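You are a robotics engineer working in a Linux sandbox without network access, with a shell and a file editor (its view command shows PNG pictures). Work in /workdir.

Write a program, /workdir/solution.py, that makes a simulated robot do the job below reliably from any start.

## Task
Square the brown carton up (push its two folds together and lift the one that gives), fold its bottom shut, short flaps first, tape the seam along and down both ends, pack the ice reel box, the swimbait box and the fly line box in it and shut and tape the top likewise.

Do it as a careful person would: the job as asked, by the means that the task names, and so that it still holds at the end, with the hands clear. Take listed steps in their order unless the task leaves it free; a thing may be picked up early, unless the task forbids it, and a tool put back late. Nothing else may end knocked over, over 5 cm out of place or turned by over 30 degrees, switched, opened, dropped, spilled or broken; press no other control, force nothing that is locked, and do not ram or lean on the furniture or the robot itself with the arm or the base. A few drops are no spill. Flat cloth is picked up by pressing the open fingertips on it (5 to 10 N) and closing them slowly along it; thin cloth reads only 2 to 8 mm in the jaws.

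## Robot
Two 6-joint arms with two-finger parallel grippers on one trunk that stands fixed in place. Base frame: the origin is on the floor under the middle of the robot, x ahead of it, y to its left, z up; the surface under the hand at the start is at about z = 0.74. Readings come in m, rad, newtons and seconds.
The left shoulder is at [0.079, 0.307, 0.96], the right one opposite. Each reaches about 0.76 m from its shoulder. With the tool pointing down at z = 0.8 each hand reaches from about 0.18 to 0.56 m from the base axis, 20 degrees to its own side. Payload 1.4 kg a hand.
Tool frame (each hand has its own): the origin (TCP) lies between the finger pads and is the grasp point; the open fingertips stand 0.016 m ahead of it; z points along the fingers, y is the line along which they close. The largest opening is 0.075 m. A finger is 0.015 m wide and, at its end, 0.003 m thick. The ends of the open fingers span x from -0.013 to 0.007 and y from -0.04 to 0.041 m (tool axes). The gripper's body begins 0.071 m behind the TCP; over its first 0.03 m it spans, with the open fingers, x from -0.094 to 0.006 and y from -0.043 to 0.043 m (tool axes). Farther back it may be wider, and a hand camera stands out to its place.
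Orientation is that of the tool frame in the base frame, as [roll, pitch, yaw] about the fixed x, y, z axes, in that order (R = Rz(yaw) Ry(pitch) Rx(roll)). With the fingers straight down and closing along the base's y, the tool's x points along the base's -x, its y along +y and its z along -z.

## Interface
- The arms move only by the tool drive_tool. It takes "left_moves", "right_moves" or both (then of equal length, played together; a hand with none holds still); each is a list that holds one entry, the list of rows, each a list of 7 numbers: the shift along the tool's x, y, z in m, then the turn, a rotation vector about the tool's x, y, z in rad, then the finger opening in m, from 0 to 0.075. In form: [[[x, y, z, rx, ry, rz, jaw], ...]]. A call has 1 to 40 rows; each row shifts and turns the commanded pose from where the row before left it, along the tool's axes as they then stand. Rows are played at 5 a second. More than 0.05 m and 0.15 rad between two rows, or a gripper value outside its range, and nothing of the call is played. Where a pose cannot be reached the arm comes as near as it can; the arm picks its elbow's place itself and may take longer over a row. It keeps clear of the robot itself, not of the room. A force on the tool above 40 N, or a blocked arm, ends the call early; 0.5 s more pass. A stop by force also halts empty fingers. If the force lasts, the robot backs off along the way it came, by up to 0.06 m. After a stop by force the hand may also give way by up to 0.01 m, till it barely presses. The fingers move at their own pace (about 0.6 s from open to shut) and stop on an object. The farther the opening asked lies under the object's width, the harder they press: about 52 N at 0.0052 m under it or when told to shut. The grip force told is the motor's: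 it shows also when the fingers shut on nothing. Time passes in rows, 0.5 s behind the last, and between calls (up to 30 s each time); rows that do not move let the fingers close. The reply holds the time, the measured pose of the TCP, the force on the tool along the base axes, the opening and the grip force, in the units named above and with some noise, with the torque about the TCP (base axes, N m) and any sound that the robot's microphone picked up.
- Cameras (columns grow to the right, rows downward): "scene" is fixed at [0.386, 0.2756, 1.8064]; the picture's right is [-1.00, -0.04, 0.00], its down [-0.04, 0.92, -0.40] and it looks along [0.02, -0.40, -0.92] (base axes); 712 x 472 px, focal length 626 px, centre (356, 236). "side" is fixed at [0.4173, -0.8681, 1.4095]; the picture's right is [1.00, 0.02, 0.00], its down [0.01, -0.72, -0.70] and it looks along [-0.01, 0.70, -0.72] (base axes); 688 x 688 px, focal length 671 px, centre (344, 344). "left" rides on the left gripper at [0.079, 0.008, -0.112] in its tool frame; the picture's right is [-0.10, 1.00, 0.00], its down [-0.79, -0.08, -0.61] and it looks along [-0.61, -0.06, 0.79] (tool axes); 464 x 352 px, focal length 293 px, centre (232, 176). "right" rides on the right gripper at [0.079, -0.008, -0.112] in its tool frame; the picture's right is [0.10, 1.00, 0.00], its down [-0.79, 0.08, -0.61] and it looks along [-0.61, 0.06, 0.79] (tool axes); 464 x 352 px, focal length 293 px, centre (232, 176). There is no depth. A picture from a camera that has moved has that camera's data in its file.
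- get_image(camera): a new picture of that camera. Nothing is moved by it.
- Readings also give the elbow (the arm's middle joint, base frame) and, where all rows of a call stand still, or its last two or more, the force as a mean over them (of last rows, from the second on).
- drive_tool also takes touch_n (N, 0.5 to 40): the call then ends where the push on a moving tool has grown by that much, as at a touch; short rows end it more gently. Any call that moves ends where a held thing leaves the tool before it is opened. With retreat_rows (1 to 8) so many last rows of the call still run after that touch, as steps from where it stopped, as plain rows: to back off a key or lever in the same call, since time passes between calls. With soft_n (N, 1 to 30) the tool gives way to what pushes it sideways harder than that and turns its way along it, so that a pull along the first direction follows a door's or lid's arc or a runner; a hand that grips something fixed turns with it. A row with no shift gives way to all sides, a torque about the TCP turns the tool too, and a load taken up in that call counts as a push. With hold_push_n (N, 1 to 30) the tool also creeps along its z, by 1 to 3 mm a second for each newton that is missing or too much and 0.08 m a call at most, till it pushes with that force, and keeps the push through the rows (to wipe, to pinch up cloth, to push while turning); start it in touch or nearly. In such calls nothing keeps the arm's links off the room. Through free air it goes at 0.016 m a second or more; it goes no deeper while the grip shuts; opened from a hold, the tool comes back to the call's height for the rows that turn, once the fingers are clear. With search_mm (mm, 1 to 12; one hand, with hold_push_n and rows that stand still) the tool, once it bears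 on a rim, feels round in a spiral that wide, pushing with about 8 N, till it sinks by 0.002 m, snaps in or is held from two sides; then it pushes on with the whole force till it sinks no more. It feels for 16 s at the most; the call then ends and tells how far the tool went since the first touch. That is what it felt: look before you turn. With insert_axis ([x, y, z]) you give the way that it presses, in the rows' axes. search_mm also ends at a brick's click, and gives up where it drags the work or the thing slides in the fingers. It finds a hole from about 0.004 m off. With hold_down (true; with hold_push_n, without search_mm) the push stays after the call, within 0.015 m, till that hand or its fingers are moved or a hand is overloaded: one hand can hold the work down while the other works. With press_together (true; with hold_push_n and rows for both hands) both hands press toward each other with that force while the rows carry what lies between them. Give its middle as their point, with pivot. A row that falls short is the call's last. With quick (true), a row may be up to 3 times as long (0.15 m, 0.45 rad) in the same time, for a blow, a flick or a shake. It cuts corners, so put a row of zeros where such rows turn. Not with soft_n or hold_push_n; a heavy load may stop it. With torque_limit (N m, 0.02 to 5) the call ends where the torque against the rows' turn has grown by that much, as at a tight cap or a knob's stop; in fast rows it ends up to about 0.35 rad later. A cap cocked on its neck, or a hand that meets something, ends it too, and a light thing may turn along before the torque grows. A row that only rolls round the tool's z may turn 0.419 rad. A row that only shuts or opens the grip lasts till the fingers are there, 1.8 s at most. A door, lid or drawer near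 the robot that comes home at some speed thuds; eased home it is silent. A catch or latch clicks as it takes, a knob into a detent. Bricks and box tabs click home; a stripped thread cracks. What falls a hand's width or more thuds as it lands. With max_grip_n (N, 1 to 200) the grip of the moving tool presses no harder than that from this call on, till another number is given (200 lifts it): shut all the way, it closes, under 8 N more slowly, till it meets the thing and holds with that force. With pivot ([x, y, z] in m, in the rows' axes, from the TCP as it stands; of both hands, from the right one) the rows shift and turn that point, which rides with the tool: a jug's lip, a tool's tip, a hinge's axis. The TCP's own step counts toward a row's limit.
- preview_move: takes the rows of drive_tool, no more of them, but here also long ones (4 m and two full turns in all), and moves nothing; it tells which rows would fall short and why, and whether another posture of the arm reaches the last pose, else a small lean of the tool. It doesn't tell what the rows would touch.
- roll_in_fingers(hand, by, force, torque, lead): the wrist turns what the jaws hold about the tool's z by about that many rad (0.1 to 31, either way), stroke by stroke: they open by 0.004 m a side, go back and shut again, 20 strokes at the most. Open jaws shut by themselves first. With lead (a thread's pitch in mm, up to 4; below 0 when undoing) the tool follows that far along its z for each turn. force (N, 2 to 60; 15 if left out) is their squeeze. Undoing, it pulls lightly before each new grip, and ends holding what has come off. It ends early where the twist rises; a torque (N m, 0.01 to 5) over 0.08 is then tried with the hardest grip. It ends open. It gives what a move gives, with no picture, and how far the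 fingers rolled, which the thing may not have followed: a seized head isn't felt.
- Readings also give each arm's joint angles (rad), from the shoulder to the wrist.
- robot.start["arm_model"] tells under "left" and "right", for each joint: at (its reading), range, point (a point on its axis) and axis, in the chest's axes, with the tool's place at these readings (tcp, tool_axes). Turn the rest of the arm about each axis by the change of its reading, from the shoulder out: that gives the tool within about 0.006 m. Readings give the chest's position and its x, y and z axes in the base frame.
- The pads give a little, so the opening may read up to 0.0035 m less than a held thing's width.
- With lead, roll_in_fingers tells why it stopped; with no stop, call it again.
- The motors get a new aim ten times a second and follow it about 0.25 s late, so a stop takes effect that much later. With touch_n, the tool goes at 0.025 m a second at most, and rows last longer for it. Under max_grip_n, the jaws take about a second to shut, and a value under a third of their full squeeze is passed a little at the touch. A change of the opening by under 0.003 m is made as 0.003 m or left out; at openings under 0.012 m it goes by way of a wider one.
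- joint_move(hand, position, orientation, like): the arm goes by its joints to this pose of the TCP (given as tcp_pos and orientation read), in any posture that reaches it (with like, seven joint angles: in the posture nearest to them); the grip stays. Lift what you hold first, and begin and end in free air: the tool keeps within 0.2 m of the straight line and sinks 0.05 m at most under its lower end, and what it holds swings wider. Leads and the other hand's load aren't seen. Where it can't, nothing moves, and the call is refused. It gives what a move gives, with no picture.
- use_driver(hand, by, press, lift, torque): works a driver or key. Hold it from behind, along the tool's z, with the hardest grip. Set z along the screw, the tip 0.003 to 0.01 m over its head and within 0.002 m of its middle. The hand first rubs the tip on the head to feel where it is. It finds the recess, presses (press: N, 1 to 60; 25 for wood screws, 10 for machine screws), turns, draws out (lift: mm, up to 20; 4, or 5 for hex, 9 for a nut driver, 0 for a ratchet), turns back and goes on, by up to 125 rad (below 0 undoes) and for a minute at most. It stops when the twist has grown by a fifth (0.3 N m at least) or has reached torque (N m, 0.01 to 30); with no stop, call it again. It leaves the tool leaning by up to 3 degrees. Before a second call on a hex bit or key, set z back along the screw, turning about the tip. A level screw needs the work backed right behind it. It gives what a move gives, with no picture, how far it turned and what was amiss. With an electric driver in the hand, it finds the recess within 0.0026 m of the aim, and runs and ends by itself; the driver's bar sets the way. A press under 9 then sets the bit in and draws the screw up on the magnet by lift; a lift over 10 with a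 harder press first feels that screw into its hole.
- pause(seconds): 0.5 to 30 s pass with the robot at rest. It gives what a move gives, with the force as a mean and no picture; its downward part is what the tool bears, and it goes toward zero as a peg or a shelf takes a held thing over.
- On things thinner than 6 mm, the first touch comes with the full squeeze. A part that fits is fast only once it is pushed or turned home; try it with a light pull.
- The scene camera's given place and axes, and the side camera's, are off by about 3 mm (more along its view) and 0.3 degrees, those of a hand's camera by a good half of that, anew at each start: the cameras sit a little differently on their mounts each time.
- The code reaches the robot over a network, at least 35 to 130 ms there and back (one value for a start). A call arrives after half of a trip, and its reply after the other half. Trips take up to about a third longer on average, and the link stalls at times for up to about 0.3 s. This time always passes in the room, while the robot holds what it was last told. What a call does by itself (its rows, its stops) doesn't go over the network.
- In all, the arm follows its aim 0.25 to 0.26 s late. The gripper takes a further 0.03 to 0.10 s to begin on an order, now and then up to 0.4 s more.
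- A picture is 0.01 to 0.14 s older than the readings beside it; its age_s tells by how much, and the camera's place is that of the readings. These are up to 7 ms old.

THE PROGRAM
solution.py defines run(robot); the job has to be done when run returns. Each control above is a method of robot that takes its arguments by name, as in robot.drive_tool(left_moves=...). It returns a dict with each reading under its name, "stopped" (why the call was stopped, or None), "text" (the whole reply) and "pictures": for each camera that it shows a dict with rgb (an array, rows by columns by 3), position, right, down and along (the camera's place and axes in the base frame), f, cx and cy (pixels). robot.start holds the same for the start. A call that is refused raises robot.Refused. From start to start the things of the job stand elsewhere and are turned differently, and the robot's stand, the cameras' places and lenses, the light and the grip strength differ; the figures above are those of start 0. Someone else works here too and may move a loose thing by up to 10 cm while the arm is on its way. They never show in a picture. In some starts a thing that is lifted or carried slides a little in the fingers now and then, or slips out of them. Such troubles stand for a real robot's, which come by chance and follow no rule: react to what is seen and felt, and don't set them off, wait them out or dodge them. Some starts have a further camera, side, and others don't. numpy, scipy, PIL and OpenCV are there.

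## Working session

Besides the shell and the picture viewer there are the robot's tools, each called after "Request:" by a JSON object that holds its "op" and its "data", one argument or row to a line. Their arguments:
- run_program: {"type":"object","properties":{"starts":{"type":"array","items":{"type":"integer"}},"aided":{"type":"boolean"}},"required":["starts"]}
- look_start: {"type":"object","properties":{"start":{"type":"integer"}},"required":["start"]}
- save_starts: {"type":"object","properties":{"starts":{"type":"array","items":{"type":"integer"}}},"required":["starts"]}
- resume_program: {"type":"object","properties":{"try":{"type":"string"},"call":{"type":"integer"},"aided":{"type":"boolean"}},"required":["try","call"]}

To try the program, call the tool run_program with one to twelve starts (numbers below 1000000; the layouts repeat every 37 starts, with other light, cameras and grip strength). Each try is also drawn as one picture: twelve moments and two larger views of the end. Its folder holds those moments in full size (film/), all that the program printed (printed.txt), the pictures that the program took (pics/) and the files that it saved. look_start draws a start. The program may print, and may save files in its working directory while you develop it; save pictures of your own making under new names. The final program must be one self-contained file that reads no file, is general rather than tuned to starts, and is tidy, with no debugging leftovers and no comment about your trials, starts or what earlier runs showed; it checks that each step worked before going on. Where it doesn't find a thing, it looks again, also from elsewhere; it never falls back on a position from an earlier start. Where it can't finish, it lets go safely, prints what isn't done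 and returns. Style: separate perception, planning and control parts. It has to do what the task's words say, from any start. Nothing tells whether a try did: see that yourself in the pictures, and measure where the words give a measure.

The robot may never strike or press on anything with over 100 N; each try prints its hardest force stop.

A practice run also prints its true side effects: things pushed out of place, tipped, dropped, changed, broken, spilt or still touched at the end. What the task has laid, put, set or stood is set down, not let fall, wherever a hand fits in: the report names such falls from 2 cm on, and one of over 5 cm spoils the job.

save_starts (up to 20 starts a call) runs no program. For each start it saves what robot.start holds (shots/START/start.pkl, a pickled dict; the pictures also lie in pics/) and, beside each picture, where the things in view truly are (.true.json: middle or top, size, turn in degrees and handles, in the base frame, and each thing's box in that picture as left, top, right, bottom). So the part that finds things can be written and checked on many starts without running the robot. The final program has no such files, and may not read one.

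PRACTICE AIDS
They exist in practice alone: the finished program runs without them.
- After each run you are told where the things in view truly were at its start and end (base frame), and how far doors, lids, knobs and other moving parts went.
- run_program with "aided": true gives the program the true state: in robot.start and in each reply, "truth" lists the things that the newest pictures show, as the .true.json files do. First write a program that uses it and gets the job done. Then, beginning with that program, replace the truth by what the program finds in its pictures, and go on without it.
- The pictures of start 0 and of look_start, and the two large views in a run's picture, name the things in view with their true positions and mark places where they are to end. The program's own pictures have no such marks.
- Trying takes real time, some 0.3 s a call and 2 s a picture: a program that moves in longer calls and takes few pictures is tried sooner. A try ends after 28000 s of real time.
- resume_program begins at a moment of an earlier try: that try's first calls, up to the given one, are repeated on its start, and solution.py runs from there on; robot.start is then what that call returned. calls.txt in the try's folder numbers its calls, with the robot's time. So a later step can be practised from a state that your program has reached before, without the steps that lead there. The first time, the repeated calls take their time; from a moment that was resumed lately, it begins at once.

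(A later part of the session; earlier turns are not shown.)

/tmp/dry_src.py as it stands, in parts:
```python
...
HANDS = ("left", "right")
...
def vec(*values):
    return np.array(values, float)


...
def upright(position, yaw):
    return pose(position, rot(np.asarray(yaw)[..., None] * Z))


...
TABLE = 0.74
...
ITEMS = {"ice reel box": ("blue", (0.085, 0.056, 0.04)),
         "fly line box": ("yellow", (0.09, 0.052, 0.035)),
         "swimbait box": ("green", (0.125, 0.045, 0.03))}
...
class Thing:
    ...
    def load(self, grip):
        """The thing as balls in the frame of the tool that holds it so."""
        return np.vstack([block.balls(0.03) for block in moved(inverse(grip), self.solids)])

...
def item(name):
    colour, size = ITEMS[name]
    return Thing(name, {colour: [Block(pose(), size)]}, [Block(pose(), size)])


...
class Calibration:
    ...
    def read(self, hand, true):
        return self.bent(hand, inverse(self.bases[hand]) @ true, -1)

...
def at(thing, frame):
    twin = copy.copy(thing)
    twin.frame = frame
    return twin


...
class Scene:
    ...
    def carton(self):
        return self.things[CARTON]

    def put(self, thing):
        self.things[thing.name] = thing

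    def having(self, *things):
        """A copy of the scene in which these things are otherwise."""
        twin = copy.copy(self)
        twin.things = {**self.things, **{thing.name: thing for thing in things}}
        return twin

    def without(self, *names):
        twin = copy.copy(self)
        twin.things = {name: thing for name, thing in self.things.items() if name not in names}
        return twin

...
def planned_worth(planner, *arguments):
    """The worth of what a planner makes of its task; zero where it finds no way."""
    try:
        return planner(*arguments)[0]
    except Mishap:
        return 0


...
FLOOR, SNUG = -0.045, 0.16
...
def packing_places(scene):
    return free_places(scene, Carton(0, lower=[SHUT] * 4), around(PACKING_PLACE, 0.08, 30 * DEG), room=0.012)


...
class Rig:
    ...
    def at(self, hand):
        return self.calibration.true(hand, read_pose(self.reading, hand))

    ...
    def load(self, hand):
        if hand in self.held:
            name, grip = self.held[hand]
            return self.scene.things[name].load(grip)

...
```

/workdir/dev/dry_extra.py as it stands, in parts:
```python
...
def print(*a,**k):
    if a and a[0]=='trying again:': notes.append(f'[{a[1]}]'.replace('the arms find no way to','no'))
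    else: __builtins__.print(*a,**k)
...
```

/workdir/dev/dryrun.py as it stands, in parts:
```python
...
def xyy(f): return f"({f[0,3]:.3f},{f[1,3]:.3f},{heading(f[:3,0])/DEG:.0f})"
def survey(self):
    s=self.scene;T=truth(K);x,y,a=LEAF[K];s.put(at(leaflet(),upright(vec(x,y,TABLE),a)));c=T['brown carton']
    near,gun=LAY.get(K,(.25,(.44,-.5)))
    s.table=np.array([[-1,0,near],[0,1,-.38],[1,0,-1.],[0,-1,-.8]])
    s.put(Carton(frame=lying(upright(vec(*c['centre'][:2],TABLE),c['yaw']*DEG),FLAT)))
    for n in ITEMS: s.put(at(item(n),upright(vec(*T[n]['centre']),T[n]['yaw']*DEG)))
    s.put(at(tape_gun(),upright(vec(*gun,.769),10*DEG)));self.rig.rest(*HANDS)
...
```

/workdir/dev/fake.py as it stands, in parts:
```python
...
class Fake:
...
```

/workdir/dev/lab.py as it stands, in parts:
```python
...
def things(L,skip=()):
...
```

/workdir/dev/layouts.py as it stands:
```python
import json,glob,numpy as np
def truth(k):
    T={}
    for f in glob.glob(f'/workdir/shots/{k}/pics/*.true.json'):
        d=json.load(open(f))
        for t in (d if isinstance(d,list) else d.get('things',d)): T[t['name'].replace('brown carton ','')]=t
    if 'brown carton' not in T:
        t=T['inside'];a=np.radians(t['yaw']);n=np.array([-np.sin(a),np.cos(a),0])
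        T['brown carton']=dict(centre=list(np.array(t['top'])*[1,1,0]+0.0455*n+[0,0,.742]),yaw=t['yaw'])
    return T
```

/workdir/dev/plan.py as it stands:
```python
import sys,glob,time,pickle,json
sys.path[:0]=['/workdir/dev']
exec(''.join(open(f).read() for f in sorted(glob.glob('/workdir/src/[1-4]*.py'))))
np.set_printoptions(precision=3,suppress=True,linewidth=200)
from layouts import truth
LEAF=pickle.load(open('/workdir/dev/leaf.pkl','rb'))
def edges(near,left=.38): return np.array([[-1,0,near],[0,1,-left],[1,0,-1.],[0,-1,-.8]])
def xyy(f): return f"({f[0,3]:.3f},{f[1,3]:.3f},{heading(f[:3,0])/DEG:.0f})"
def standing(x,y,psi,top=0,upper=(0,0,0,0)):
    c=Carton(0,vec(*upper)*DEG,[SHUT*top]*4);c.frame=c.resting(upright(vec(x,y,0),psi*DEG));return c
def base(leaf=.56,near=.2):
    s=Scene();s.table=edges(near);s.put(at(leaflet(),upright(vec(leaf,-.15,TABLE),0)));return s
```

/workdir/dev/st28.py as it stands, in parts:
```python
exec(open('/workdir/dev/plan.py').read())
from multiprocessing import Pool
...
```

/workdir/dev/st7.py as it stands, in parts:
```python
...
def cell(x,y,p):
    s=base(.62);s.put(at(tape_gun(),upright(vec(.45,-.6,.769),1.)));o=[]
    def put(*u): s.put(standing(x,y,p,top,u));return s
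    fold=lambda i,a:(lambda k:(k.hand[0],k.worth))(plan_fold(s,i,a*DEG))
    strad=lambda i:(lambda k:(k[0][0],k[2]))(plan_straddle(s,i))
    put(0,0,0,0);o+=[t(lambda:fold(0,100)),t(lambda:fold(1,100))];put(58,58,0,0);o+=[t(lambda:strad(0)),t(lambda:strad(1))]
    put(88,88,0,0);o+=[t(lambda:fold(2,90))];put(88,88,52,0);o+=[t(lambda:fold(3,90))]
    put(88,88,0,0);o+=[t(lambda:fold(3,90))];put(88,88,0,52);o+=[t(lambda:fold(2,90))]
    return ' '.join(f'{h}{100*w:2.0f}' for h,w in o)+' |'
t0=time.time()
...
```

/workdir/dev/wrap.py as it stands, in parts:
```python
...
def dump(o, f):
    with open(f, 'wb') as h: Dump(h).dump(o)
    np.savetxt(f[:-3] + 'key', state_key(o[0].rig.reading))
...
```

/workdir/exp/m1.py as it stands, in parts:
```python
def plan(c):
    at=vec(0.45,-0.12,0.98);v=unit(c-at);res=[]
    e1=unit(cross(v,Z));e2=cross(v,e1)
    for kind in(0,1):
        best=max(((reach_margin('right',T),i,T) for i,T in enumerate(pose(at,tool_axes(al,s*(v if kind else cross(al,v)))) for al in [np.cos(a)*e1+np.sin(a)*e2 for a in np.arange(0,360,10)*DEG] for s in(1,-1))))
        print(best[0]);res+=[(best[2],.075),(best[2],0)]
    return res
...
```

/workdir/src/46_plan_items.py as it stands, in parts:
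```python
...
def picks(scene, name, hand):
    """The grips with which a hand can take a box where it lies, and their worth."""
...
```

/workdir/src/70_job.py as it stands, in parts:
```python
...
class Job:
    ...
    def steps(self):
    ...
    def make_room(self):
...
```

```bash
cd /workdir; cat src/60_rig.py src/62_lookout.py
```

```text
# ----------------------------------------------------------------------------------------------
# Control: the arms
# ----------------------------------------------------------------------------------------------

ROW_TIME, MOST_ROWS = 0.2, 40


def thinned(start, path, shift, turn):
    """Few of a way's poses, with about this shift or turn between them."""
    poses = np.array([start, *path])
    distance, angle = gap(poses[:-1], poses[1:])
    cost = np.append(0, np.cumsum(np.maximum(np.maximum(distance / shift, angle / turn), 1e-6)))
    places = np.interp(np.linspace(0, cost[-1], int(np.ceil(1.05 * cost[-1])) + 1)[1:], cost, np.arange(len(poses)))
    return [between(poses[k], poses[k + 1], place - k)
            for place, k in zip(places, np.minimum(places.astype(int), len(poses) - 2))]


class Rig:
    """The robot, driven by the true poses of its hands."""

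    def __init__(self, robot, scene):
        self.robot, self.scene, self.reading = robot, scene, robot.start
        self.calibration = Calibration(robot.start)
        self.sent = {hand: read_pose(robot.start, hand) for hand in HANDS}
        self.openings = dict.fromkeys(HANDS, OPEN)
        self.held, self.fallen, self.heard = {}, set(), []
        eyes = [picture["position"] for camera, picture in robot.start["pictures"].items() if camera not in HANDS]
        self.rests = {hand: plan_rest(hand, eyes) for hand in HANDS}

    def at(self, hand):
        return self.calibration.true(hand, read_pose(self.reading, hand))

    def gap(self, hand):
        return self.reading[hand + "_finger_gap"]

    def force(self, hand):
        return np.array(self.reading[hand + "_contact_force"])

    def load(self, hand):
        if hand in self.held:
            name, grip = self.held[hand]
            return self.scene.things[name].load(grip)

    def balls(self, hand):
        return arm_balls(hand, self.at(hand), self.gap(hand), self.load(hand))

    def view(self, camera, picture=None):
        picture = picture or self.robot.get_image(camera=camera)["pictures"][camera]
        return View(camera, picture, self.calibration, [arm_balls(h, self.at(h), self.gap(h)) for h in HANDS])

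    def bearing(self, hand, tools):
        """The poses to aim at, so that a heavy load does not pull the hand down from these."""
        name, grip = self.held.get(hand, (None, None))
        return pressing(hand, tools, GUN_WEIGHT * Z, apply(inverse(grip), GUN_WEIGHT_POINT)) if name == GUN else tools

    def follow(self, paths, speed=0.1, spin=0.6, still=0, **options):
        """Move hands together through equally many poses each. Gives whether a wanted touch has ended the move."""
        aims = {hand: np.concatenate([[self.sent[hand]], self.calibration.read(hand, self.bearing(hand, np.array(path)))])
                for hand, path in paths.items()}
        distance, angle = np.max([gap(path[:-1], path[1:]) for path in aims.values()], axis=0)
        counts = np.ceil(np.maximum(distance / speed, angle / spin) / ROW_TIME - 0.02).astype(int)
        steps = [(k, (n + 1) / count) for k, count in enumerate(counts) for n in range(count)]
        steps += [(len(counts) - 1, 1)] * max(still, not steps)
        for first in range(0, len(steps), MOST_ROWS):
            moves = {}
            for hand, path in aims.items():
                rows = []
                for k, share in steps[first:first + MOST_ROWS]:
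                    aim = between(path[k], path[k + 1], share)
                    step, self.sent[hand] = inverse(self.sent[hand]) @ aim, aim
                    rows.append([float(value) for value in (*step[:3, 3], *rotvec_of(step), self.openings[hand])])
                moves[hand + "_moves"] = [rows]
            trouble = self.call(self.robot.drive_tool, **moves, **options)
            if trouble:
                self.sent.update({hand: read_pose(self.reading, hand) for hand in paths})
                if "touch_n" in options and "touch" in trouble:
                    return True
                raise Mishap(trouble)
        return False

    def call(self, control, **arguments):
        """Gives what has cut the call short, if anything."""
        try:
            self.reading = control(**arguments)
        except self.robot.Refused as refusal:
            return "refused: " + str(refusal)
        lines = self.reading["text"].split("\n")
        self.heard += [line for line in lines if line.startswith("heard")]
        if self.reading["stopped"]:
            self.sent = {hand: read_pose(self.reading, hand) for hand in HANDS}
        for hand, (name, grip) in list(self.held.items()):
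            thing, frame = self.scene.things[name], self.at(hand) @ inverse(grip)
            if self.gap(hand) < 0.012:
                self.fallen.add(self.release(hand))
            self.scene.put(at(thing, frame if hand in self.held else thing.resting(frame)))
        return self.reading["stopped"] or next((line for line in lines if "out of reach" in line), None)

    def release(self, hand):
        """Note that a hand carries its load no longer, and give the load's name."""
        return self.held.pop(hand)[0]

    def play(self, *strokes, **manner):
        return self.follow({stroke.hand: stroke.aims() for stroke in strokes}, **manner)

    def pause(self, seconds):
        self.call(self.robot.pause, seconds=seconds)

    def set_fingers(self, hand, opening, force=200, rows=4):
        self.openings[hand] = opening
        trouble = self.call(self.robot.drive_tool, max_grip_n=force,
                            **{hand + "_moves": [[[0.0] * 6 + [float(opening)]] * rows]})
        if trouble and "left the tool" not in trouble:
            raise Mishap(trouble)

    def rooms(self, hand, opening):
        """The clearances of an arm from each thing, the table and the robot, as a function of its tool's poses."""
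        load, other = self.load(hand), self.balls(OTHER[hand])
        scene = self.scene.without(*[name for name, _ in self.held.values()])
        groups = [scene.blocks(*set(scene.things) - {name}) for name in scene.things] + [[TABLE_BLOCK]]
        groups += [scene.carton.blocks()] if CARTON in scene.things else []

        def rooms(tools):
            balls = arm_balls(hand, tools, opening, load)
            return np.stack([*(clearance(balls, group) for group in groups), own_room(balls), spacing(balls, other) - 0.03], -1)

        return rooms

    def travel(self, hand, goal, opening=None):
        """Take a hand through free air to a pose; the other arm makes way if it has to."""
        opening = self.openings[hand] if opening is None else opening
        self.make_way(hand, [goal])
        rooms = self.rooms(hand, self.gap(hand) if hand in self.held else max(opening, self.gap(hand)))
        path = free_path(hand, self.at(hand), goal, rooms)
        if path is None:
            raise Mishap(f"the {hand} arm finds no free way")
        self.openings[hand] = opening
        speed, spin = (0.16, 0.55) if hand in self.held else (0.24, 0.72)
        self.follow({hand: thinned(self.at(hand), path, speed * ROW_TIME, spin * ROW_TIME)}, speed, spin, still=1)
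        distance, angle = gap(self.sent[hand], read_pose(self.reading, hand))
        if hand not in self.held and (distance > 0.004 or angle > 2 * DEG):
            self.sent[hand] = read_pose(self.reading, hand)
            self.follow({hand: [goal]}, still=1)

    def make_way(self, hand, tools):
        """Draw the other arm back if it is idle and near any of these poses."""
        other = OTHER[hand]
        near = spacing(arm_balls(hand, np.array(tools), OPEN, self.load(hand)), self.balls(other)).min() < 0.06
        if near and other not in self.held and not self.resting(other):
            self.rest(other)

    def resting(self, hand):
        return gap(self.at(hand), self.rests[hand])[0] < 0.03

    def rest(self, *hands):
        for hand in hands:
            if not self.resting(hand):
                self.travel(hand, self.rests[hand])

    def withdraw(self, hand):
        """Back out of whatever the hand has stopped in."""
        self.sent[hand] = read_pose(self.reading, hand)
        if hand not in self.held and self.reading[hand + "_gripper_force"] > 2 and self.gap(hand) > BOARD / 3:
            self.set_fingers(hand, min(self.gap(hand) + 0.025, OPEN))
        if self.rooms(hand, self.gap(hand))(self.at(hand)).min() < 0.02:
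            scene = self.scene.without(*[name for name, _ in self.held.values()])
            way = plan_withdrawal(scene, hand, self.at(hand), self.gap(hand), self.balls(OTHER[hand]), self.load(hand))
            self.follow({hand: [way]}, 0.06)


# ----------------------------------------------------------------------------------------------
# Control: taking pictures and keeping the scene up to date
# ----------------------------------------------------------------------------------------------

SEARCH_SPOTS = (("right", 0.43, -0.5), ("left", 0.45, 0.2), ("left", 0.62, 0.1), ("right", 0.45, -0.2),
                ("left", 0.3, 0.1), ("right", 0.3, -0.45), ("left", 0.45, 0.38), ("right", 0.55, -0.62),
                ("right", 0.65, -0.2))
SURE, FAIR, FEW_POINTS = 0.7, 0.35, 25


class Lookout:
    def __init__(self, rig):
        self.rig, self.scene = rig, rig.scene
        self.fixed = [camera for camera in rig.calibration.cameras if camera not in HANDS]

    def views(self, *hands):
        """New pictures from the fixed cameras and from these hands where they are."""
        return [self.rig.view(camera) for camera in self.fixed + list(hands)]

    def look(self, hand, points, **wishes):
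        """Take a hand's camera to where it sees the points."""
        rig = self.rig
        rig.travel(hand, plan_look(self.scene, hand, rig.calibration.mounts[hand], rig.at(hand), rig.balls(OTHER[hand]),
                                   points, **wishes))
        return rig.view(hand)

    def look_over(self, hand, x, y):
        return self.look(hand, np.column_stack(grid(x + vec(-0.12, 0, 0.12), y + vec(-0.13, 0, 0.13), [TABLE])),
                         distance=0.4)

    def survey(self):
        """Calibrate hands and cameras on the flat carton, and find everything."""
        rig, scene = self.rig, self.scene
        scene.put(at(Thing(LEAFLET, {}, [Block(pose((0.8, -0.1, 0.88)), (0.56, 1.0, 0.3))]), pose()))
        views = [rig.view(camera, picture) for camera, picture in rig.reading["pictures"].items()]
        rig.rest(*HANDS)
        views += self.views()
        flat = Carton(frame=lying(upright(TABLE * Z, -SHUT), FLAT))
        for spots in np.array_split(np.arange(len(SEARCH_SPOTS)), 4):
            views += [self.look_over(*SEARCH_SPOTS[k]) for k in spots[:2]]
            rough = [view for view in views if view.camera not in HANDS]
            fits = [refined(rough, guess, TRUNK) for guess in guesses(views, flat, [flat.frame[:3, :3]])]
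            scene.put(best_fit(fits).thing)
            for hand in HANDS:
                rig.rest(OTHER[hand])
                earlier = []
                for _ in range(5):
                    views.append(self.look(hand, scene.carton.hull().rim(0, 0.13), unlike=earlier, distance=0.36))
                    earlier.append(rig.at(hand))
            rig.rest(*HANDS)
            if rig.calibration.fit(views, scene.carton, TRUNK + PLINTHS).share > FAIR:
                break
        else:
            raise Stuck(f"the {CARTON} is nowhere to be seen")
        scene.put(right_way_round(views, scene.carton))
        scene.table = find_table(views)
        del scene.things[LEAFLET]
        for thing in [leaflet(), tape_gun(), *map(item, ITEMS)]:
            scene.put(self.search([thing], [np.eye(3)], views))

    def search(self, shapes, attitudes, views):
        """Find a thing anywhere; where these views don't show it, look from elsewhere."""
        name = shapes[0].name
        for hand, x, y in [(None, 0, 0), ("neither", 0, 0), *SEARCH_SPOTS]:
            if hand == "neither":
                self.rig.rest(*HANDS)
                views = [view for view in views if view.camera in HANDS] + self.views()
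            elif hand in self.rig.held:
                continue
            elif hand:
                views = views + [self.look_over(hand, x, y)]
            fit = best_fit(find(views, shape, attitudes, self.scene.hiding(name)) for shape in shapes)
            if fit.hits >= FEW_POINTS and fit.share >= FAIR * (0.6 if name == LEAFLET else 1):
                return fit.thing
        raise Stuck(f"the {name} is nowhere to be seen")

    def glance(self, name, views, *other_shapes):
        """Correct a thing's pose by these views. Gives False if they show that it is gone."""
        shapes, hiding = [self.scene.things[name], *other_shapes], self.scene.hiding(name)
        fit = best_fit(refined(views, shape, hiding) for shape in shapes)
        if fit.shown < FEW_POINTS:
            return True
        if fit.share < SURE:
            fit = best_fit([fit] + [find(views, shape, [shape.frame[:3, :3]], hiding) for shape in shapes])
        if fit.share >= FAIR:
            self.scene.put(nearest_twin(fit.thing, shapes[0].frame))
        return fit.share >= FAIR

    def locate(self, name, views, *other_shapes):
        """Correct a thing's pose by these views, or find it anew if it is not there."""
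        if not self.glance(name, views, *other_shapes):
            self.find_anew(name, views, *other_shapes)
        return self.scene.things[name]

    def find_anew(self, name, views, *other_shapes):
        thing = self.scene.things[name]
        self.scene.put(nearest_twin(self.search([thing, *other_shapes], resting_attitudes(thing), views), thing.frame))

    def inspect(self, name, hands=None, *other_shapes):
        """Locate a thing with a hand's camera brought to look at it."""
        shapes = (self.scene.things[name], *other_shapes) if other_shapes else ()
        self.glance(name, self.views(), *other_shapes)
        thing = self.scene.things[name]
        points = apply(thing.frame, thing.corners())
        hands = hands or [max(set(HANDS) - set(self.rig.held), key=lambda hand: SIDE[hand] * points[:, 1].mean())]
        return self.locate(name, [self.look(hand, points) for hand in hands] + self.views(), *shapes)

    def inspect_load(self, hand, from_aside=False):
        """Find out how a thing sits in a hand's fingers; from aside, the other hand's camera sees how it is tilted."""
        rig, (name, _), other = self.rig, self.rig.held[hand], OTHER[hand]
        thing, tool, aside = self.scene.things[name], rig.at(hand), []
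        if from_aside:
            aside = [self.look(other, apply(thing.frame, thing.solids[0].corners()), distance=0.28,
                               facing=tool[:3, 1] * np.sign(tool[:3, 1] @ (ARM_BASE[other] - tool[:3, 3])))]
            aside[0].doubt = 0.02
        fit = refined(aside + self.views(hand), thing, self.scene.hiding(name), NARROWING, tool)
        if fit.share < FAIR:
            raise Mishap(f"the {name} has shifted in the fingers")
        self.scene.put(fit.thing)
        rig.held[hand] = name, inverse(fit.thing.frame) @ tool
        return rig.held[hand][1]

    def inspect_flaps(self, hand, flaps, angle=None):
        """Locate the standing carton and read its upper flaps, of which this hand may have folded some to an angle."""
        scene, before = self.scene, self.scene.carton.upper
        angle = before if angle is None else angle
        self.glance(CARTON, self.views(hand), scene.carton.folded(flaps, angle))
        scene.put(scene.carton.changed(upper=before))
        frame = scene.carton.rightward().frame
        points = apply(frame, np.column_stack(grid((-0.11, 0, 0.11), (-0.07, 0.07), [LID])))
        views = [self.look(eye, points, facing=unit(Z - 0.7 * SIDE[eye] * frame[:3, 0]), distance=0.27)
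                 for eye in (hand, OTHER[hand]) if eye not in self.rig.held] + self.views()
        carton = self.locate(CARTON, views, scene.carton.folded(flaps, angle))
        open_to_view = SHORTS + LONGS if carton.upper[list(LONGS)].max() < 20 * DEG else LONGS
        self.read_flaps(views, flaps, [index for index in open_to_view if index not in flaps])

    def read_flaps(self, views, flaps, untouched=()):
        """Read the angles of some upper flaps, and check those of untouched ones. Gives the least of the former."""
        carton, hiding = self.scene.carton, self.scene.hiding(CARTON)
        for index in (*flaps, *untouched):
            carton = with_flap_read(views, carton, index, hiding, 7.0 if index in untouched else 2.0)
        self.scene.put(refined(views, carton, hiding, NARROWING[2:]).thing)
        return self.scene.carton.upper[list(flaps)].min(initial=np.pi)

    def relocate_carton(self, views, closely):
        """Find the carton after a move that was cut short; one that lies may have opened or fallen flat."""
        carton = self.scene.carton
        others = []
        if not carton.stands() and max(*carton.upper, *carton.lower) < 20 * DEG:
            others = [Carton(opened - SHUT, frame=lying(carton.place(), opened)) for opened in (FLAT, 45 * DEG, 85 * DEG)]
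        carton = self.locate(CARTON, views, *others)
        if closely and carton.stands():
            self.inspect_flaps("right", SHORTS + LONGS if carton.upper[list(LONGS)].max() < 20 * DEG else LONGS)
        elif closely:
            self.inspect(CARTON)

    def sees_inside(self, hand, name):
        """Whether a box shows within the open carton, from where the hand is or else from right above."""
        carton, (colour, _) = self.scene.carton, ITEMS[name]
        if not carton.stands() or carton.lower.min() < 80 * DEG:
            return False
        points = apply(carton.frame, np.column_stack(grid(np.arange(-9, 10) / 100, np.arange(-6, 7) / 100, [0])))

        def shows(view):
            view.chroma -= TINT_IN_CARTON
            return np.sum(view.clear_to(points, carton.blocks()) & (sample(view.like(colour), view.project(points)) > 0.5)) > 8

        return shows(self.rig.view(hand)) or any(
            shows(self.look(hand, points[::7], facing=unit(Z + 0.3 * carton.frame[:3, :3] @ side))) for side in SIDES)

    def inspect_tape(self):
        """Whether the long flaps stay shut, and tape lies along the seam and down both ends."""
        carton, views = self.scene.carton, []
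        for hand, end in (("right", X), ("left", -X)):
            points = apply(carton.frame, [ON_END * end + LID * Z, ON_END * end - 0.01 * Z, LID * Z])
            views.append(self.look(hand, points, facing=carton.frame[:3, :3] @ unit(end + 0.6 * Z), distance=0.26))
        views += self.views()
        self.locate(CARTON, views)
        return self.read_flaps(views, LONGS) > 80 * DEG
```

```bash
cd /workdir; cat > /tmp/dbg.py <<'E'
import sys,pickle,copy
K=int(sys.argv[1]);STEP=int(sys.argv[2])
src=open('/workdir/dev/dryrun.py').read().split('for K in map')[0]
exec(src)
robot=Fake(K);job=Job(robot);notes=[]
for i,(name,step) in enumerate(job.steps()):
    if i==STEP: break
    step()
s=job.scene
pickle.dump(({n:(t.frame) for n,t in s.things.items()},s.table,(s.carton.lean,s.carton.upper,s.carton.lower)),open(f'/tmp/sc_{K}_{STEP}.pkl','wb'))
print(notes);print({n:xyy(t.frame) for n,t in s.things.items()})
E
(python3 /tmp/dbg.py 1 10 &  python3 /tmp/dbg.py 6 9; wait)
```

```text
['Ti', 'pull', 'Ti', 'pull', 'S', 'sq', 'pr', 'f35', 'f29', 'f22', 'f11', 'tape', 'G', 'G', 'S', 'r23', 'r24']
{'leaflet': '(0.746,-0.233,2)', 'brown carton': '(0.450,0.020,-85)', 'ice reel box': '(0.175,0.236,-17)', 'fly line box': '(0.648,0.121,-174)', 'swimbait box': '(0.479,0.261,169)', 'tape gun': '(0.520,-0.495,46)'}
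['Ts', 'Tf', 'Ti', 'S', 'sq', 'pr', 'f35', 'f29', 'f22', 'f11', 'tape', 'G', 'G', 'S', 'r24', 'r23', 'pl', 'Ti', 'Pl17', 'Pl17']
{'leaflet': '(0.707,-0.234,-3)', 'brown carton': '(0.385,0.035,-52)', 'fly line box': '(0.490,0.300,123)', 'swimbait box': '(0.415,0.250,-50)', 'tape gun': '(0.470,-0.545,34)'}
```

```bash
cd /workdir; cat > /tmp/pk2.py <<'E'
exec(open('/workdir/dev/plan.py').read())
import sys
SNUG=0.041
for yaw in map(int,sys.argv[1:]):
  print('yaw',yaw)
  for x in (.33,.36,.39,.42):
    o=f'{x}: '
    for y in (0,.03,.06,.09,.12):
        s=base(.7);c=standing(x,y,yaw,top=1);s.put(c);ws=[]
        for name in list(ITEMS)[:2]:
            s2=s.having(at(item(name),upright(vec(.33,.42,TABLE+ITEMS[name][1][2]/2),0)))
            ws.append(planned_worth(plan_packing,s2,name,FLOOR))
        o+=' '+'/'.join(f'{100*w:2.0f}' for w in ws)
    print(o,flush=True)
E
(python3 /tmp/pk2.py -82 -67 -52 >/tmp/a.txt & python3 /tmp/pk2.py -37 -22 -7 > /tmp/b.txt; wait); cat /tmp/a.txt /tmp/b.txt; python3 - <<'E'
import pickle,sys
sys.path[:0]=['/workdir/dev']
from layouts import truth
L=pickle.load(open('/workdir/dev/lay.pkl','rb'))
print({k:round(v[0],3) for k,v in L.items()})
for K in (6,28,34):
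    T=truth(K);print(K,{n:([round(v,3) for v in t['centre'][:2]],round(t['yaw'])) for n,t in T.items()})
E
```

```text
yaw -82
0.33:  22/14 24/15 25/17 25/18 25/18
0.36:  22/ 9 22/14 25/14 25/14 25/13
0.39:  22/ 0 22/ 6 24/11 25/14 25/14
0.42:  19/ 0 22/ 0 22/ 0 25/ 5 25/ 9
yaw -67
0.33:  21/18 22/18 22/18 25/18 25/19
0.36:  19/14 22/16 22/18 24/18 25/18
0.39:  18/ 0 21/12 22/14 22/14 25/16
0.42:  15/ 0 19/ 0 22/ 6 22/12 22/14
yaw -52
0.33:  18/18 20/20 22/21 22/20 22/21
0.36:  17/18 19/18 21/18 22/19 22/20
0.39:  14/12 17/14 19/18 22/18 22/18
0.42:  13/ 0 15/ 6 18/13 20/14 22/16
yaw -37
0.33:  16/21 18/21 19/22 22/22 22/22
0.36:  14/18 17/20 19/21 20/20 22/21
0.39:  11/17 14/18 17/18 20/19 21/20
0.42:   0/ 8 13/15 14/17 17/18 19/18
yaw -22
0.33:  12/22 16/22 17/22 18/22 21/22
0.36:  12/21 14/22 17/22 18/22 19/22
0.39:   0/18 13/21 14/20 17/20 19/21
0.42:   0/17  0/18 13/18 14/18 17/20
yaw -7
0.33:  12/24 12/25 15/25 17/25 19/24
0.36:   6/22 13/22 14/23 17/24 17/24
0.39:   0/21  7/22 13/22 14/22 17/22
0.42:   0/18  0/21  7/21 13/22 14/22
{0: 0.25, 1: 0.25, 2: 0.15, 3: 0.3, 4: 0.2, 5: 0.2, 6: 0.3, 7: 0.15, 8: 0.3, 9: 0.25, 10: 0.25, 11: 0.2, 12: 0.3, 13: 0.15, 14: 0.25, 15: 0.2, 16: 0.3, 17: 0.15, 18: 0.25, 19: 0.3, 20: 0.2, 21: 0.25, 22: 0.2, 23: 0.25, 24: 0.25, 25: 0.2, 26: 0.15, 27: 0.2, 28: 0.2, 29: 0.3, 30: 0.2, 31: 0.15, 32: 0.2, 33: 0.25, 34: 0.3, 35: 0.25, 36: 0.3}Traceback (most recent call last):
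  File "<stdin>", line 7, in <module>
KeyError: 'centre'
```

```bash
cd /workdir; python3 - <<'E'
import pickle,sys
sys.path[:0]=['/workdir/dev']
from layouts import truth
for K in range(37):
    T=truth(K);print(K,*[f"{n[:3]}({t['centre'][0]:.2f},{t['centre'][1]:.2f},{t['yaw']:.0f})" for n,t in T.items() if 'centre' in t and 'gun' not in n])
E
```

```text
Traceback (most recent call last):
  File "<stdin>", line 5, in <module>
KeyError: 'yaw'
```

```bash
cd /workdir; python3 - <<'E'
import pickle,sys
sys.path[:0]=['/workdir/dev']
from layouts import truth
for K in range(37):
    T=truth(K);print(K,*[f"{n[:3]}({t['centre'][0]:.2f},{t['centre'][1]:.2f},{t.get('yaw',0):.0f})" for n,t in T.items() if 'centre' in t and n[:3] in('ice','fly','swi','bro')])
E
```

```text
0 bro(0.42,-0.24,-97) ice(0.65,0.13,-164) swi(0.50,0.06,-95) fly(0.34,-0.01,53)
1 bro(0.39,-0.16,-74) ice(0.38,0.04,133) swi(0.36,0.17,70) fly(0.56,0.13,63)
2 bro(0.33,-0.19,-59) ice(0.36,0.14,-146) swi(0.22,0.11,-65) fly(0.56,0.12,-133)
3 bro(0.52,-0.02,-105) ice(0.39,0.24,14) swi(0.55,0.29,-155) fly(0.74,0.19,152)
4 bro(0.34,-0.23,-72) ice(0.28,-0.03,180) swi(0.41,0.17,-56) fly(0.45,0.01,175)
5 bro(0.41,-0.04,-76) ice(0.40,0.22,-75) swi(0.39,0.36,152) fly(0.56,0.26,23)
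6 bro(0.51,-0.08,-70) ice(0.39,0.12,-17) swi(0.48,0.26,169) fly(0.65,0.12,-174)
7 ice(0.28,0.12,81) swi(0.39,0.06,-91) fly(0.48,0.01,31) bro(0.31,-0.22,-47)
8 bro(0.55,-0.21,-93) ice(0.38,0.04,153) swi(0.53,0.08,137) fly(0.67,0.12,119)
9 bro(0.48,-0.10,-111) ice(0.34,0.18,-136) swi(0.46,0.14,-95) fly(0.59,0.09,-47)
10 ice(0.40,0.04,149) swi(0.58,0.13,-10) fly(0.53,0.01,15) bro(0.49,-0.18,-111)
11 bro(0.39,-0.03,-102) ice(0.51,0.22,-69) swi(0.32,0.27,-179) fly(0.60,0.15,104)
12 ice(0.44,-0.02,14) swi(0.47,0.07,161) fly(0.66,-0.05,0) bro(0.46,-0.23,-54)
13 bro(0.28,-0.10,-73) ice(0.21,0.13,-167) swi(0.32,0.16,105) fly(0.43,0.23,-36)
14 bro(0.37,-0.06,-92) ice(0.55,0.24,-57) swi(0.43,0.18,68) fly(0.56,0.12,0)
15 ice(0.46,0.12,-85) swi(0.46,0.29,-173) fly(0.56,0.19,-163) bro(0.39,-0.04,-90)
16 ice(0.50,0.07,-73) swi(0.62,0.07,-47) fly(0.57,0.24,-104) bro(0.50,-0.13,-78)
17 bro(0.31,-0.11,-69) ice(0.28,0.11,175) swi(0.32,0.25,-82) fly(0.44,0.11,125)
18 bro(0.49,0.07,-106) ice(0.32,0.18,-147) swi(0.49,0.28,-155) fly(0.64,0.22,-172)
19 ice(0.39,0.25,-47) swi(0.50,0.20,-113) fly(0.62,0.19,130) bro(0.52,-0.01,175)
20 bro(0.45,-0.04,-69) ice(0.36,0.32,58) swi(0.40,0.19,105) fly(0.54,0.21,125)
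21 ice(0.36,0.14,-50) swi(0.52,0.12,-87) fly(0.60,-0.00,175) bro(0.37,-0.19,-78)
22 bro(0.39,-0.06,-68) ice(0.41,0.16,-82) swi(0.60,0.14,-114) fly(0.53,0.31,-68)
23 bro(0.44,-0.10,-90) ice(0.36,0.19,97) swi(0.57,0.23,-9) fly(0.59,0.12,122)
24 bro(0.41,-0.07,-98) ice(0.43,0.13,173) swi(0.52,0.30,167) fly(0.59,0.11,-52)
25 bro(0.33,-0.09,-71) ice(0.38,0.11,-167) swi(0.55,0.14,85) fly(0.41,0.23,-142)
26 bro(0.41,-0.18,-101) ice(0.31,0.17,73) swi(0.26,-0.04,-105) fly(0.53,0.07,28)
27 bro(0.35,-0.18,-71) ice(0.30,0.08,117) swi(0.46,0.06,52) fly(0.41,0.21,-147)
28 bro(0.31,-0.01,-86) ice(0.36,0.25,-10) swi(0.58,0.22,-98) fly(0.47,0.29,97)
29 ice(0.40,0.06,-111) swi(0.57,0.14,-4) fly(0.66,0.00,163) bro(0.52,-0.17,-87)
30 bro(0.42,-0.14,-68) ice(0.37,0.04,-176) swi(0.33,0.15,127) fly(0.55,0.11,106)
31 bro(0.33,-0.20,-74) ice(0.23,0.03,-143) swi(0.34,0.03,-101) fly(0.45,0.04,-77)
32 bro(0.30,-0.19,-76) ice(0.26,0.11,-31) swi(0.44,0.03,-17) fly(0.39,0.14,-99)
33 bro(0.41,-0.09,-74) ice(0.36,0.17,144) swi(0.47,0.17,-87) fly(0.58,0.17,-174)
34 bro(0.46,-0.18,-80) ice(0.44,0.04,-73) swi(0.54,0.19,119) fly(0.69,0.13,84)
35 ice(0.44,-0.01,-160) swi(0.51,0.14,-147) fly(0.57,0.01,54) bro(0.53,-0.22,-106)
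36 bro(0.43,-0.06,-75) ice(0.42,0.19,-138) swi(0.61,0.11,31) fly(0.63,0.25,118)
```

```bash
cd /workdir; cat > /tmp/dbg2.py <<'E'
import sys,pickle,copy
src=open('/workdir/dev/dryrun.py').read().split('for K in map')[0]
exec(src)
K=int(sys.argv[1]);robot=Fake(K);job=Job(robot);notes=[]
job.survey();s=job.scene
old=plan_transfer
def plan_transfer(scene,name,goals):
    __builtins__.print(name,len(goals),[len(picks(scene,name,h)[0]) for h in HANDS],[xyy(g) for g in goals[:5]])
    return old(scene,name,goals)
job.make_room();print(notes,xyy(job.squaring_place),xyy(packing_places(s.without(*ITEMS))[0]))
E
for k in 6 28 34; do python3 /tmp/dbg2.py $k; done; python3 - <<'E'
import glob,re
for f in sorted(glob.glob('/workdir/runs/07[0-7]_*/log.txt')):
    for l in open(f):
        if 'table' in l.lower(): print(f,l[:200].strip());break
E
```

```text
ice reel box 0 [78, 90] []
ice reel box 0 [50, 8] []
['Ti', 'pull', 'Ti', 'pull'] (0.410,-0.060,-105) (0.405,0.055,-67)
[] (0.395,-0.030,-109) (0.325,0.055,-52)
swimbait box 72 [54, 0] ['(0.440,0.275,149)', '(0.440,0.275,179)', '(0.440,0.275,29)', '(0.440,0.275,-151)', '(0.440,0.275,-31)']
ice reel box 2 [66, 103] ['(0.540,0.325,167)', '(0.540,0.325,-13)']
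['Ts', 'Ti'] (0.410,-0.060,-105) (0.405,0.055,-67)
/workdir/runs/070_start7/log.txt [441 791s] transfer:2342 | l[0.313 0.247 0.774] e[ 1. -2.  2.] 0.7d F[-0. -1.  0.] g56 H0:table+1 held[-6. -5.  1.] w87 b 90? 90 90 90 t -1 1 1 1 @0.276,-0.001,0.792 y114 t90
/workdir/runs/072_start7/log.txt [607 1074s] take_gun:2516 | r[ 0.453 -0.619  0.759] e[-1. -4. -2.] 0.5d F[ 0. -0. -0.] g55 f0:table+1 w89 b 90 90? 90? 90? t 90 88 46 51 @0.366,-0.243,0.792 y140 t90
/workdir/runs/073_start7/log.txt [608 1076s] take_gun:2516 | r[ 0.452 -0.621  0.757] e[-1. -4. -4.] 0.5d F[-0. -1. -0.] g55 f0:table-1 w92? b 90? 90? 90? 90? t 89 88 46 28 @0.365,-0.243,0.792 y142 t90
/workdir/runs/074_start0/log.txt [42 100s] set_down:2420 | l[0.436 0.228 0.762] e[ 0. -1.  1.] 0.1d F[ 1. -1.  1.] g44 H9:table-0 held[-4.  3. -0.] w2 b 0 -0 0 0 t 0? -0 0? 0 @0.421,-0.241,0.742 y-97 t0
/workdir/runs/074_start1/log.txt [42 100s] set_down:2420 | l[0.414 0.252 0.762] e[ 1. -0.  1.] 0.3d F[ 2. -0.  2.] g44 H9:table-1 held[-8.  0. -0.] w2 b 0 -0 0 0 t 0 -0 0 0 @0.393,-0.163,0.742 y-74 t0
/workdir/runs/074_start2/log.txt [48 109s] set_down:2420 | l[0.39  0.226 0.773] e[ 1. -2.  1.] 0.6d F[-1. -1.  1.] g56 H2:table-0 held[-4. -1. -1.] w2 b 0 -0 0 0 t 0 -0? 0 0? @0.327,-0.194,0.742 y-59 t0
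/workdir/runs/074_start3/log.txt [75 140s] square:2475 | l[0.452 0.074 0.751] e[-1. -1.  4.] 0.6d F[1. 3. 6.] g0 f0:table-4 | r[ 0.355 -0.3    0.765] e[0. 0. 4.] 0.3d F[ 0. -2. 11.] g75 f0:table-3 w2 b 0 -0 0 0 t 0 -0 0 0 @0.423,-0.0
/workdir/runs/074_start4/log.txt [47 102s] set_down:2420 | l[0.436 0.199 0.764] e[-1. -0.  2.] 0.4d F[-1. -1. -0.] g44 H8:table+1 held[-13.  -1.  -0.] w2 b 0 -0 0 0 t 0 -0 0 0 @0.342,-0.228,0.742 y-72 t0
/workdir/runs/074_start5/log.txt [76 145s] square:2475 | l[0.424 0.099 0.75 ] e[-1. -0.  3.] 0.6d F[-1.  2.  5.] g0 f0:table-5 | r[ 0.314 -0.273  0.768] e[-2. -1.  6.] 0.9d F[ 0. -4. 26.] g74 f0:table-1 w2 b 0 0 0 0 t 0 0 0 0 @0.384,
/workdir/runs/077_start0/log.txt [49 97s] set_down:2483 | l[0.433 0.23  0.76 ] e[-1.  0. -0.] 0.6d F[-1. -1.  4.] g44 H0:table-2 held[-4.  3. -0.] w2 b 0 -0 0 0 t 0? -0 0? 0 @0.421,-0.241,0.742 y-97 t0
/workdir/runs/077_start1/log.txt [42 86s] set_down:2483 | l[0.413 0.251 0.763] e[ 0. -0.  1.] 0.4d F[-1. -0.  0.] g44 H8:table-0 held[-8. -2. -1.] w2 b 0 -0 0 0 t 0 -0 0 0 @0.393,-0.163,0.742 y-74 t0
/workdir/runs/077_start2/log.txt [52 100s] set_down:2483 | l[0.39  0.229 0.771] e[ 2.  2. -1.] 0.6d F[-1.  0.  1.] g56 H0:table-2 held[-4. -1. -3.] w2 b 0 -0 0 0 t 0 -0? 0 0? @0.327,-0.194,0.742 y-59 t0
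/workdir/runs/077_start3/log.txt [53 103s] square:2538 | l[0.447 0.085 0.751] e[-0. -0.  4.] 0.6d F[-1.  3.  7.] g0 f0:table-4 | r[ 0.402 -0.298  0.764] e[-0.  1.  2.] 0.3d F[ 0. -2.  6.] g75 f1:table-4 w2 b 0 -0 0 0 t 0 -0 0? 0 @0.4
/workdir/runs/077_start4/log.txt [45 103s] set_down:2483 | l[0.436 0.199 0.763] e[-1. -1.  1.] 0.6d F[ 1. -0. -0.] g44 H0:table+0 held[-13.  -2.  -1.] w2 b 0 -0 0 0 t 0 -0 0 0 @0.342,-0.228,0.742 y-72 t0
/workdir/runs/077_start5/log.txt [86 137s] square:2538 | l[0.45  0.103 0.749] e[-1. -1.  2.] 0.3d F[-1.  0.  3.] g0 f0:table-6 | r[ 0.312 -0.259  0.768] e[-3. -0.  6.] 1.3d F[ 0. -4. 29.] g74 f0:table-1 w2 b 0 0 0 0 t 0 0 0 -0 @0.400
```

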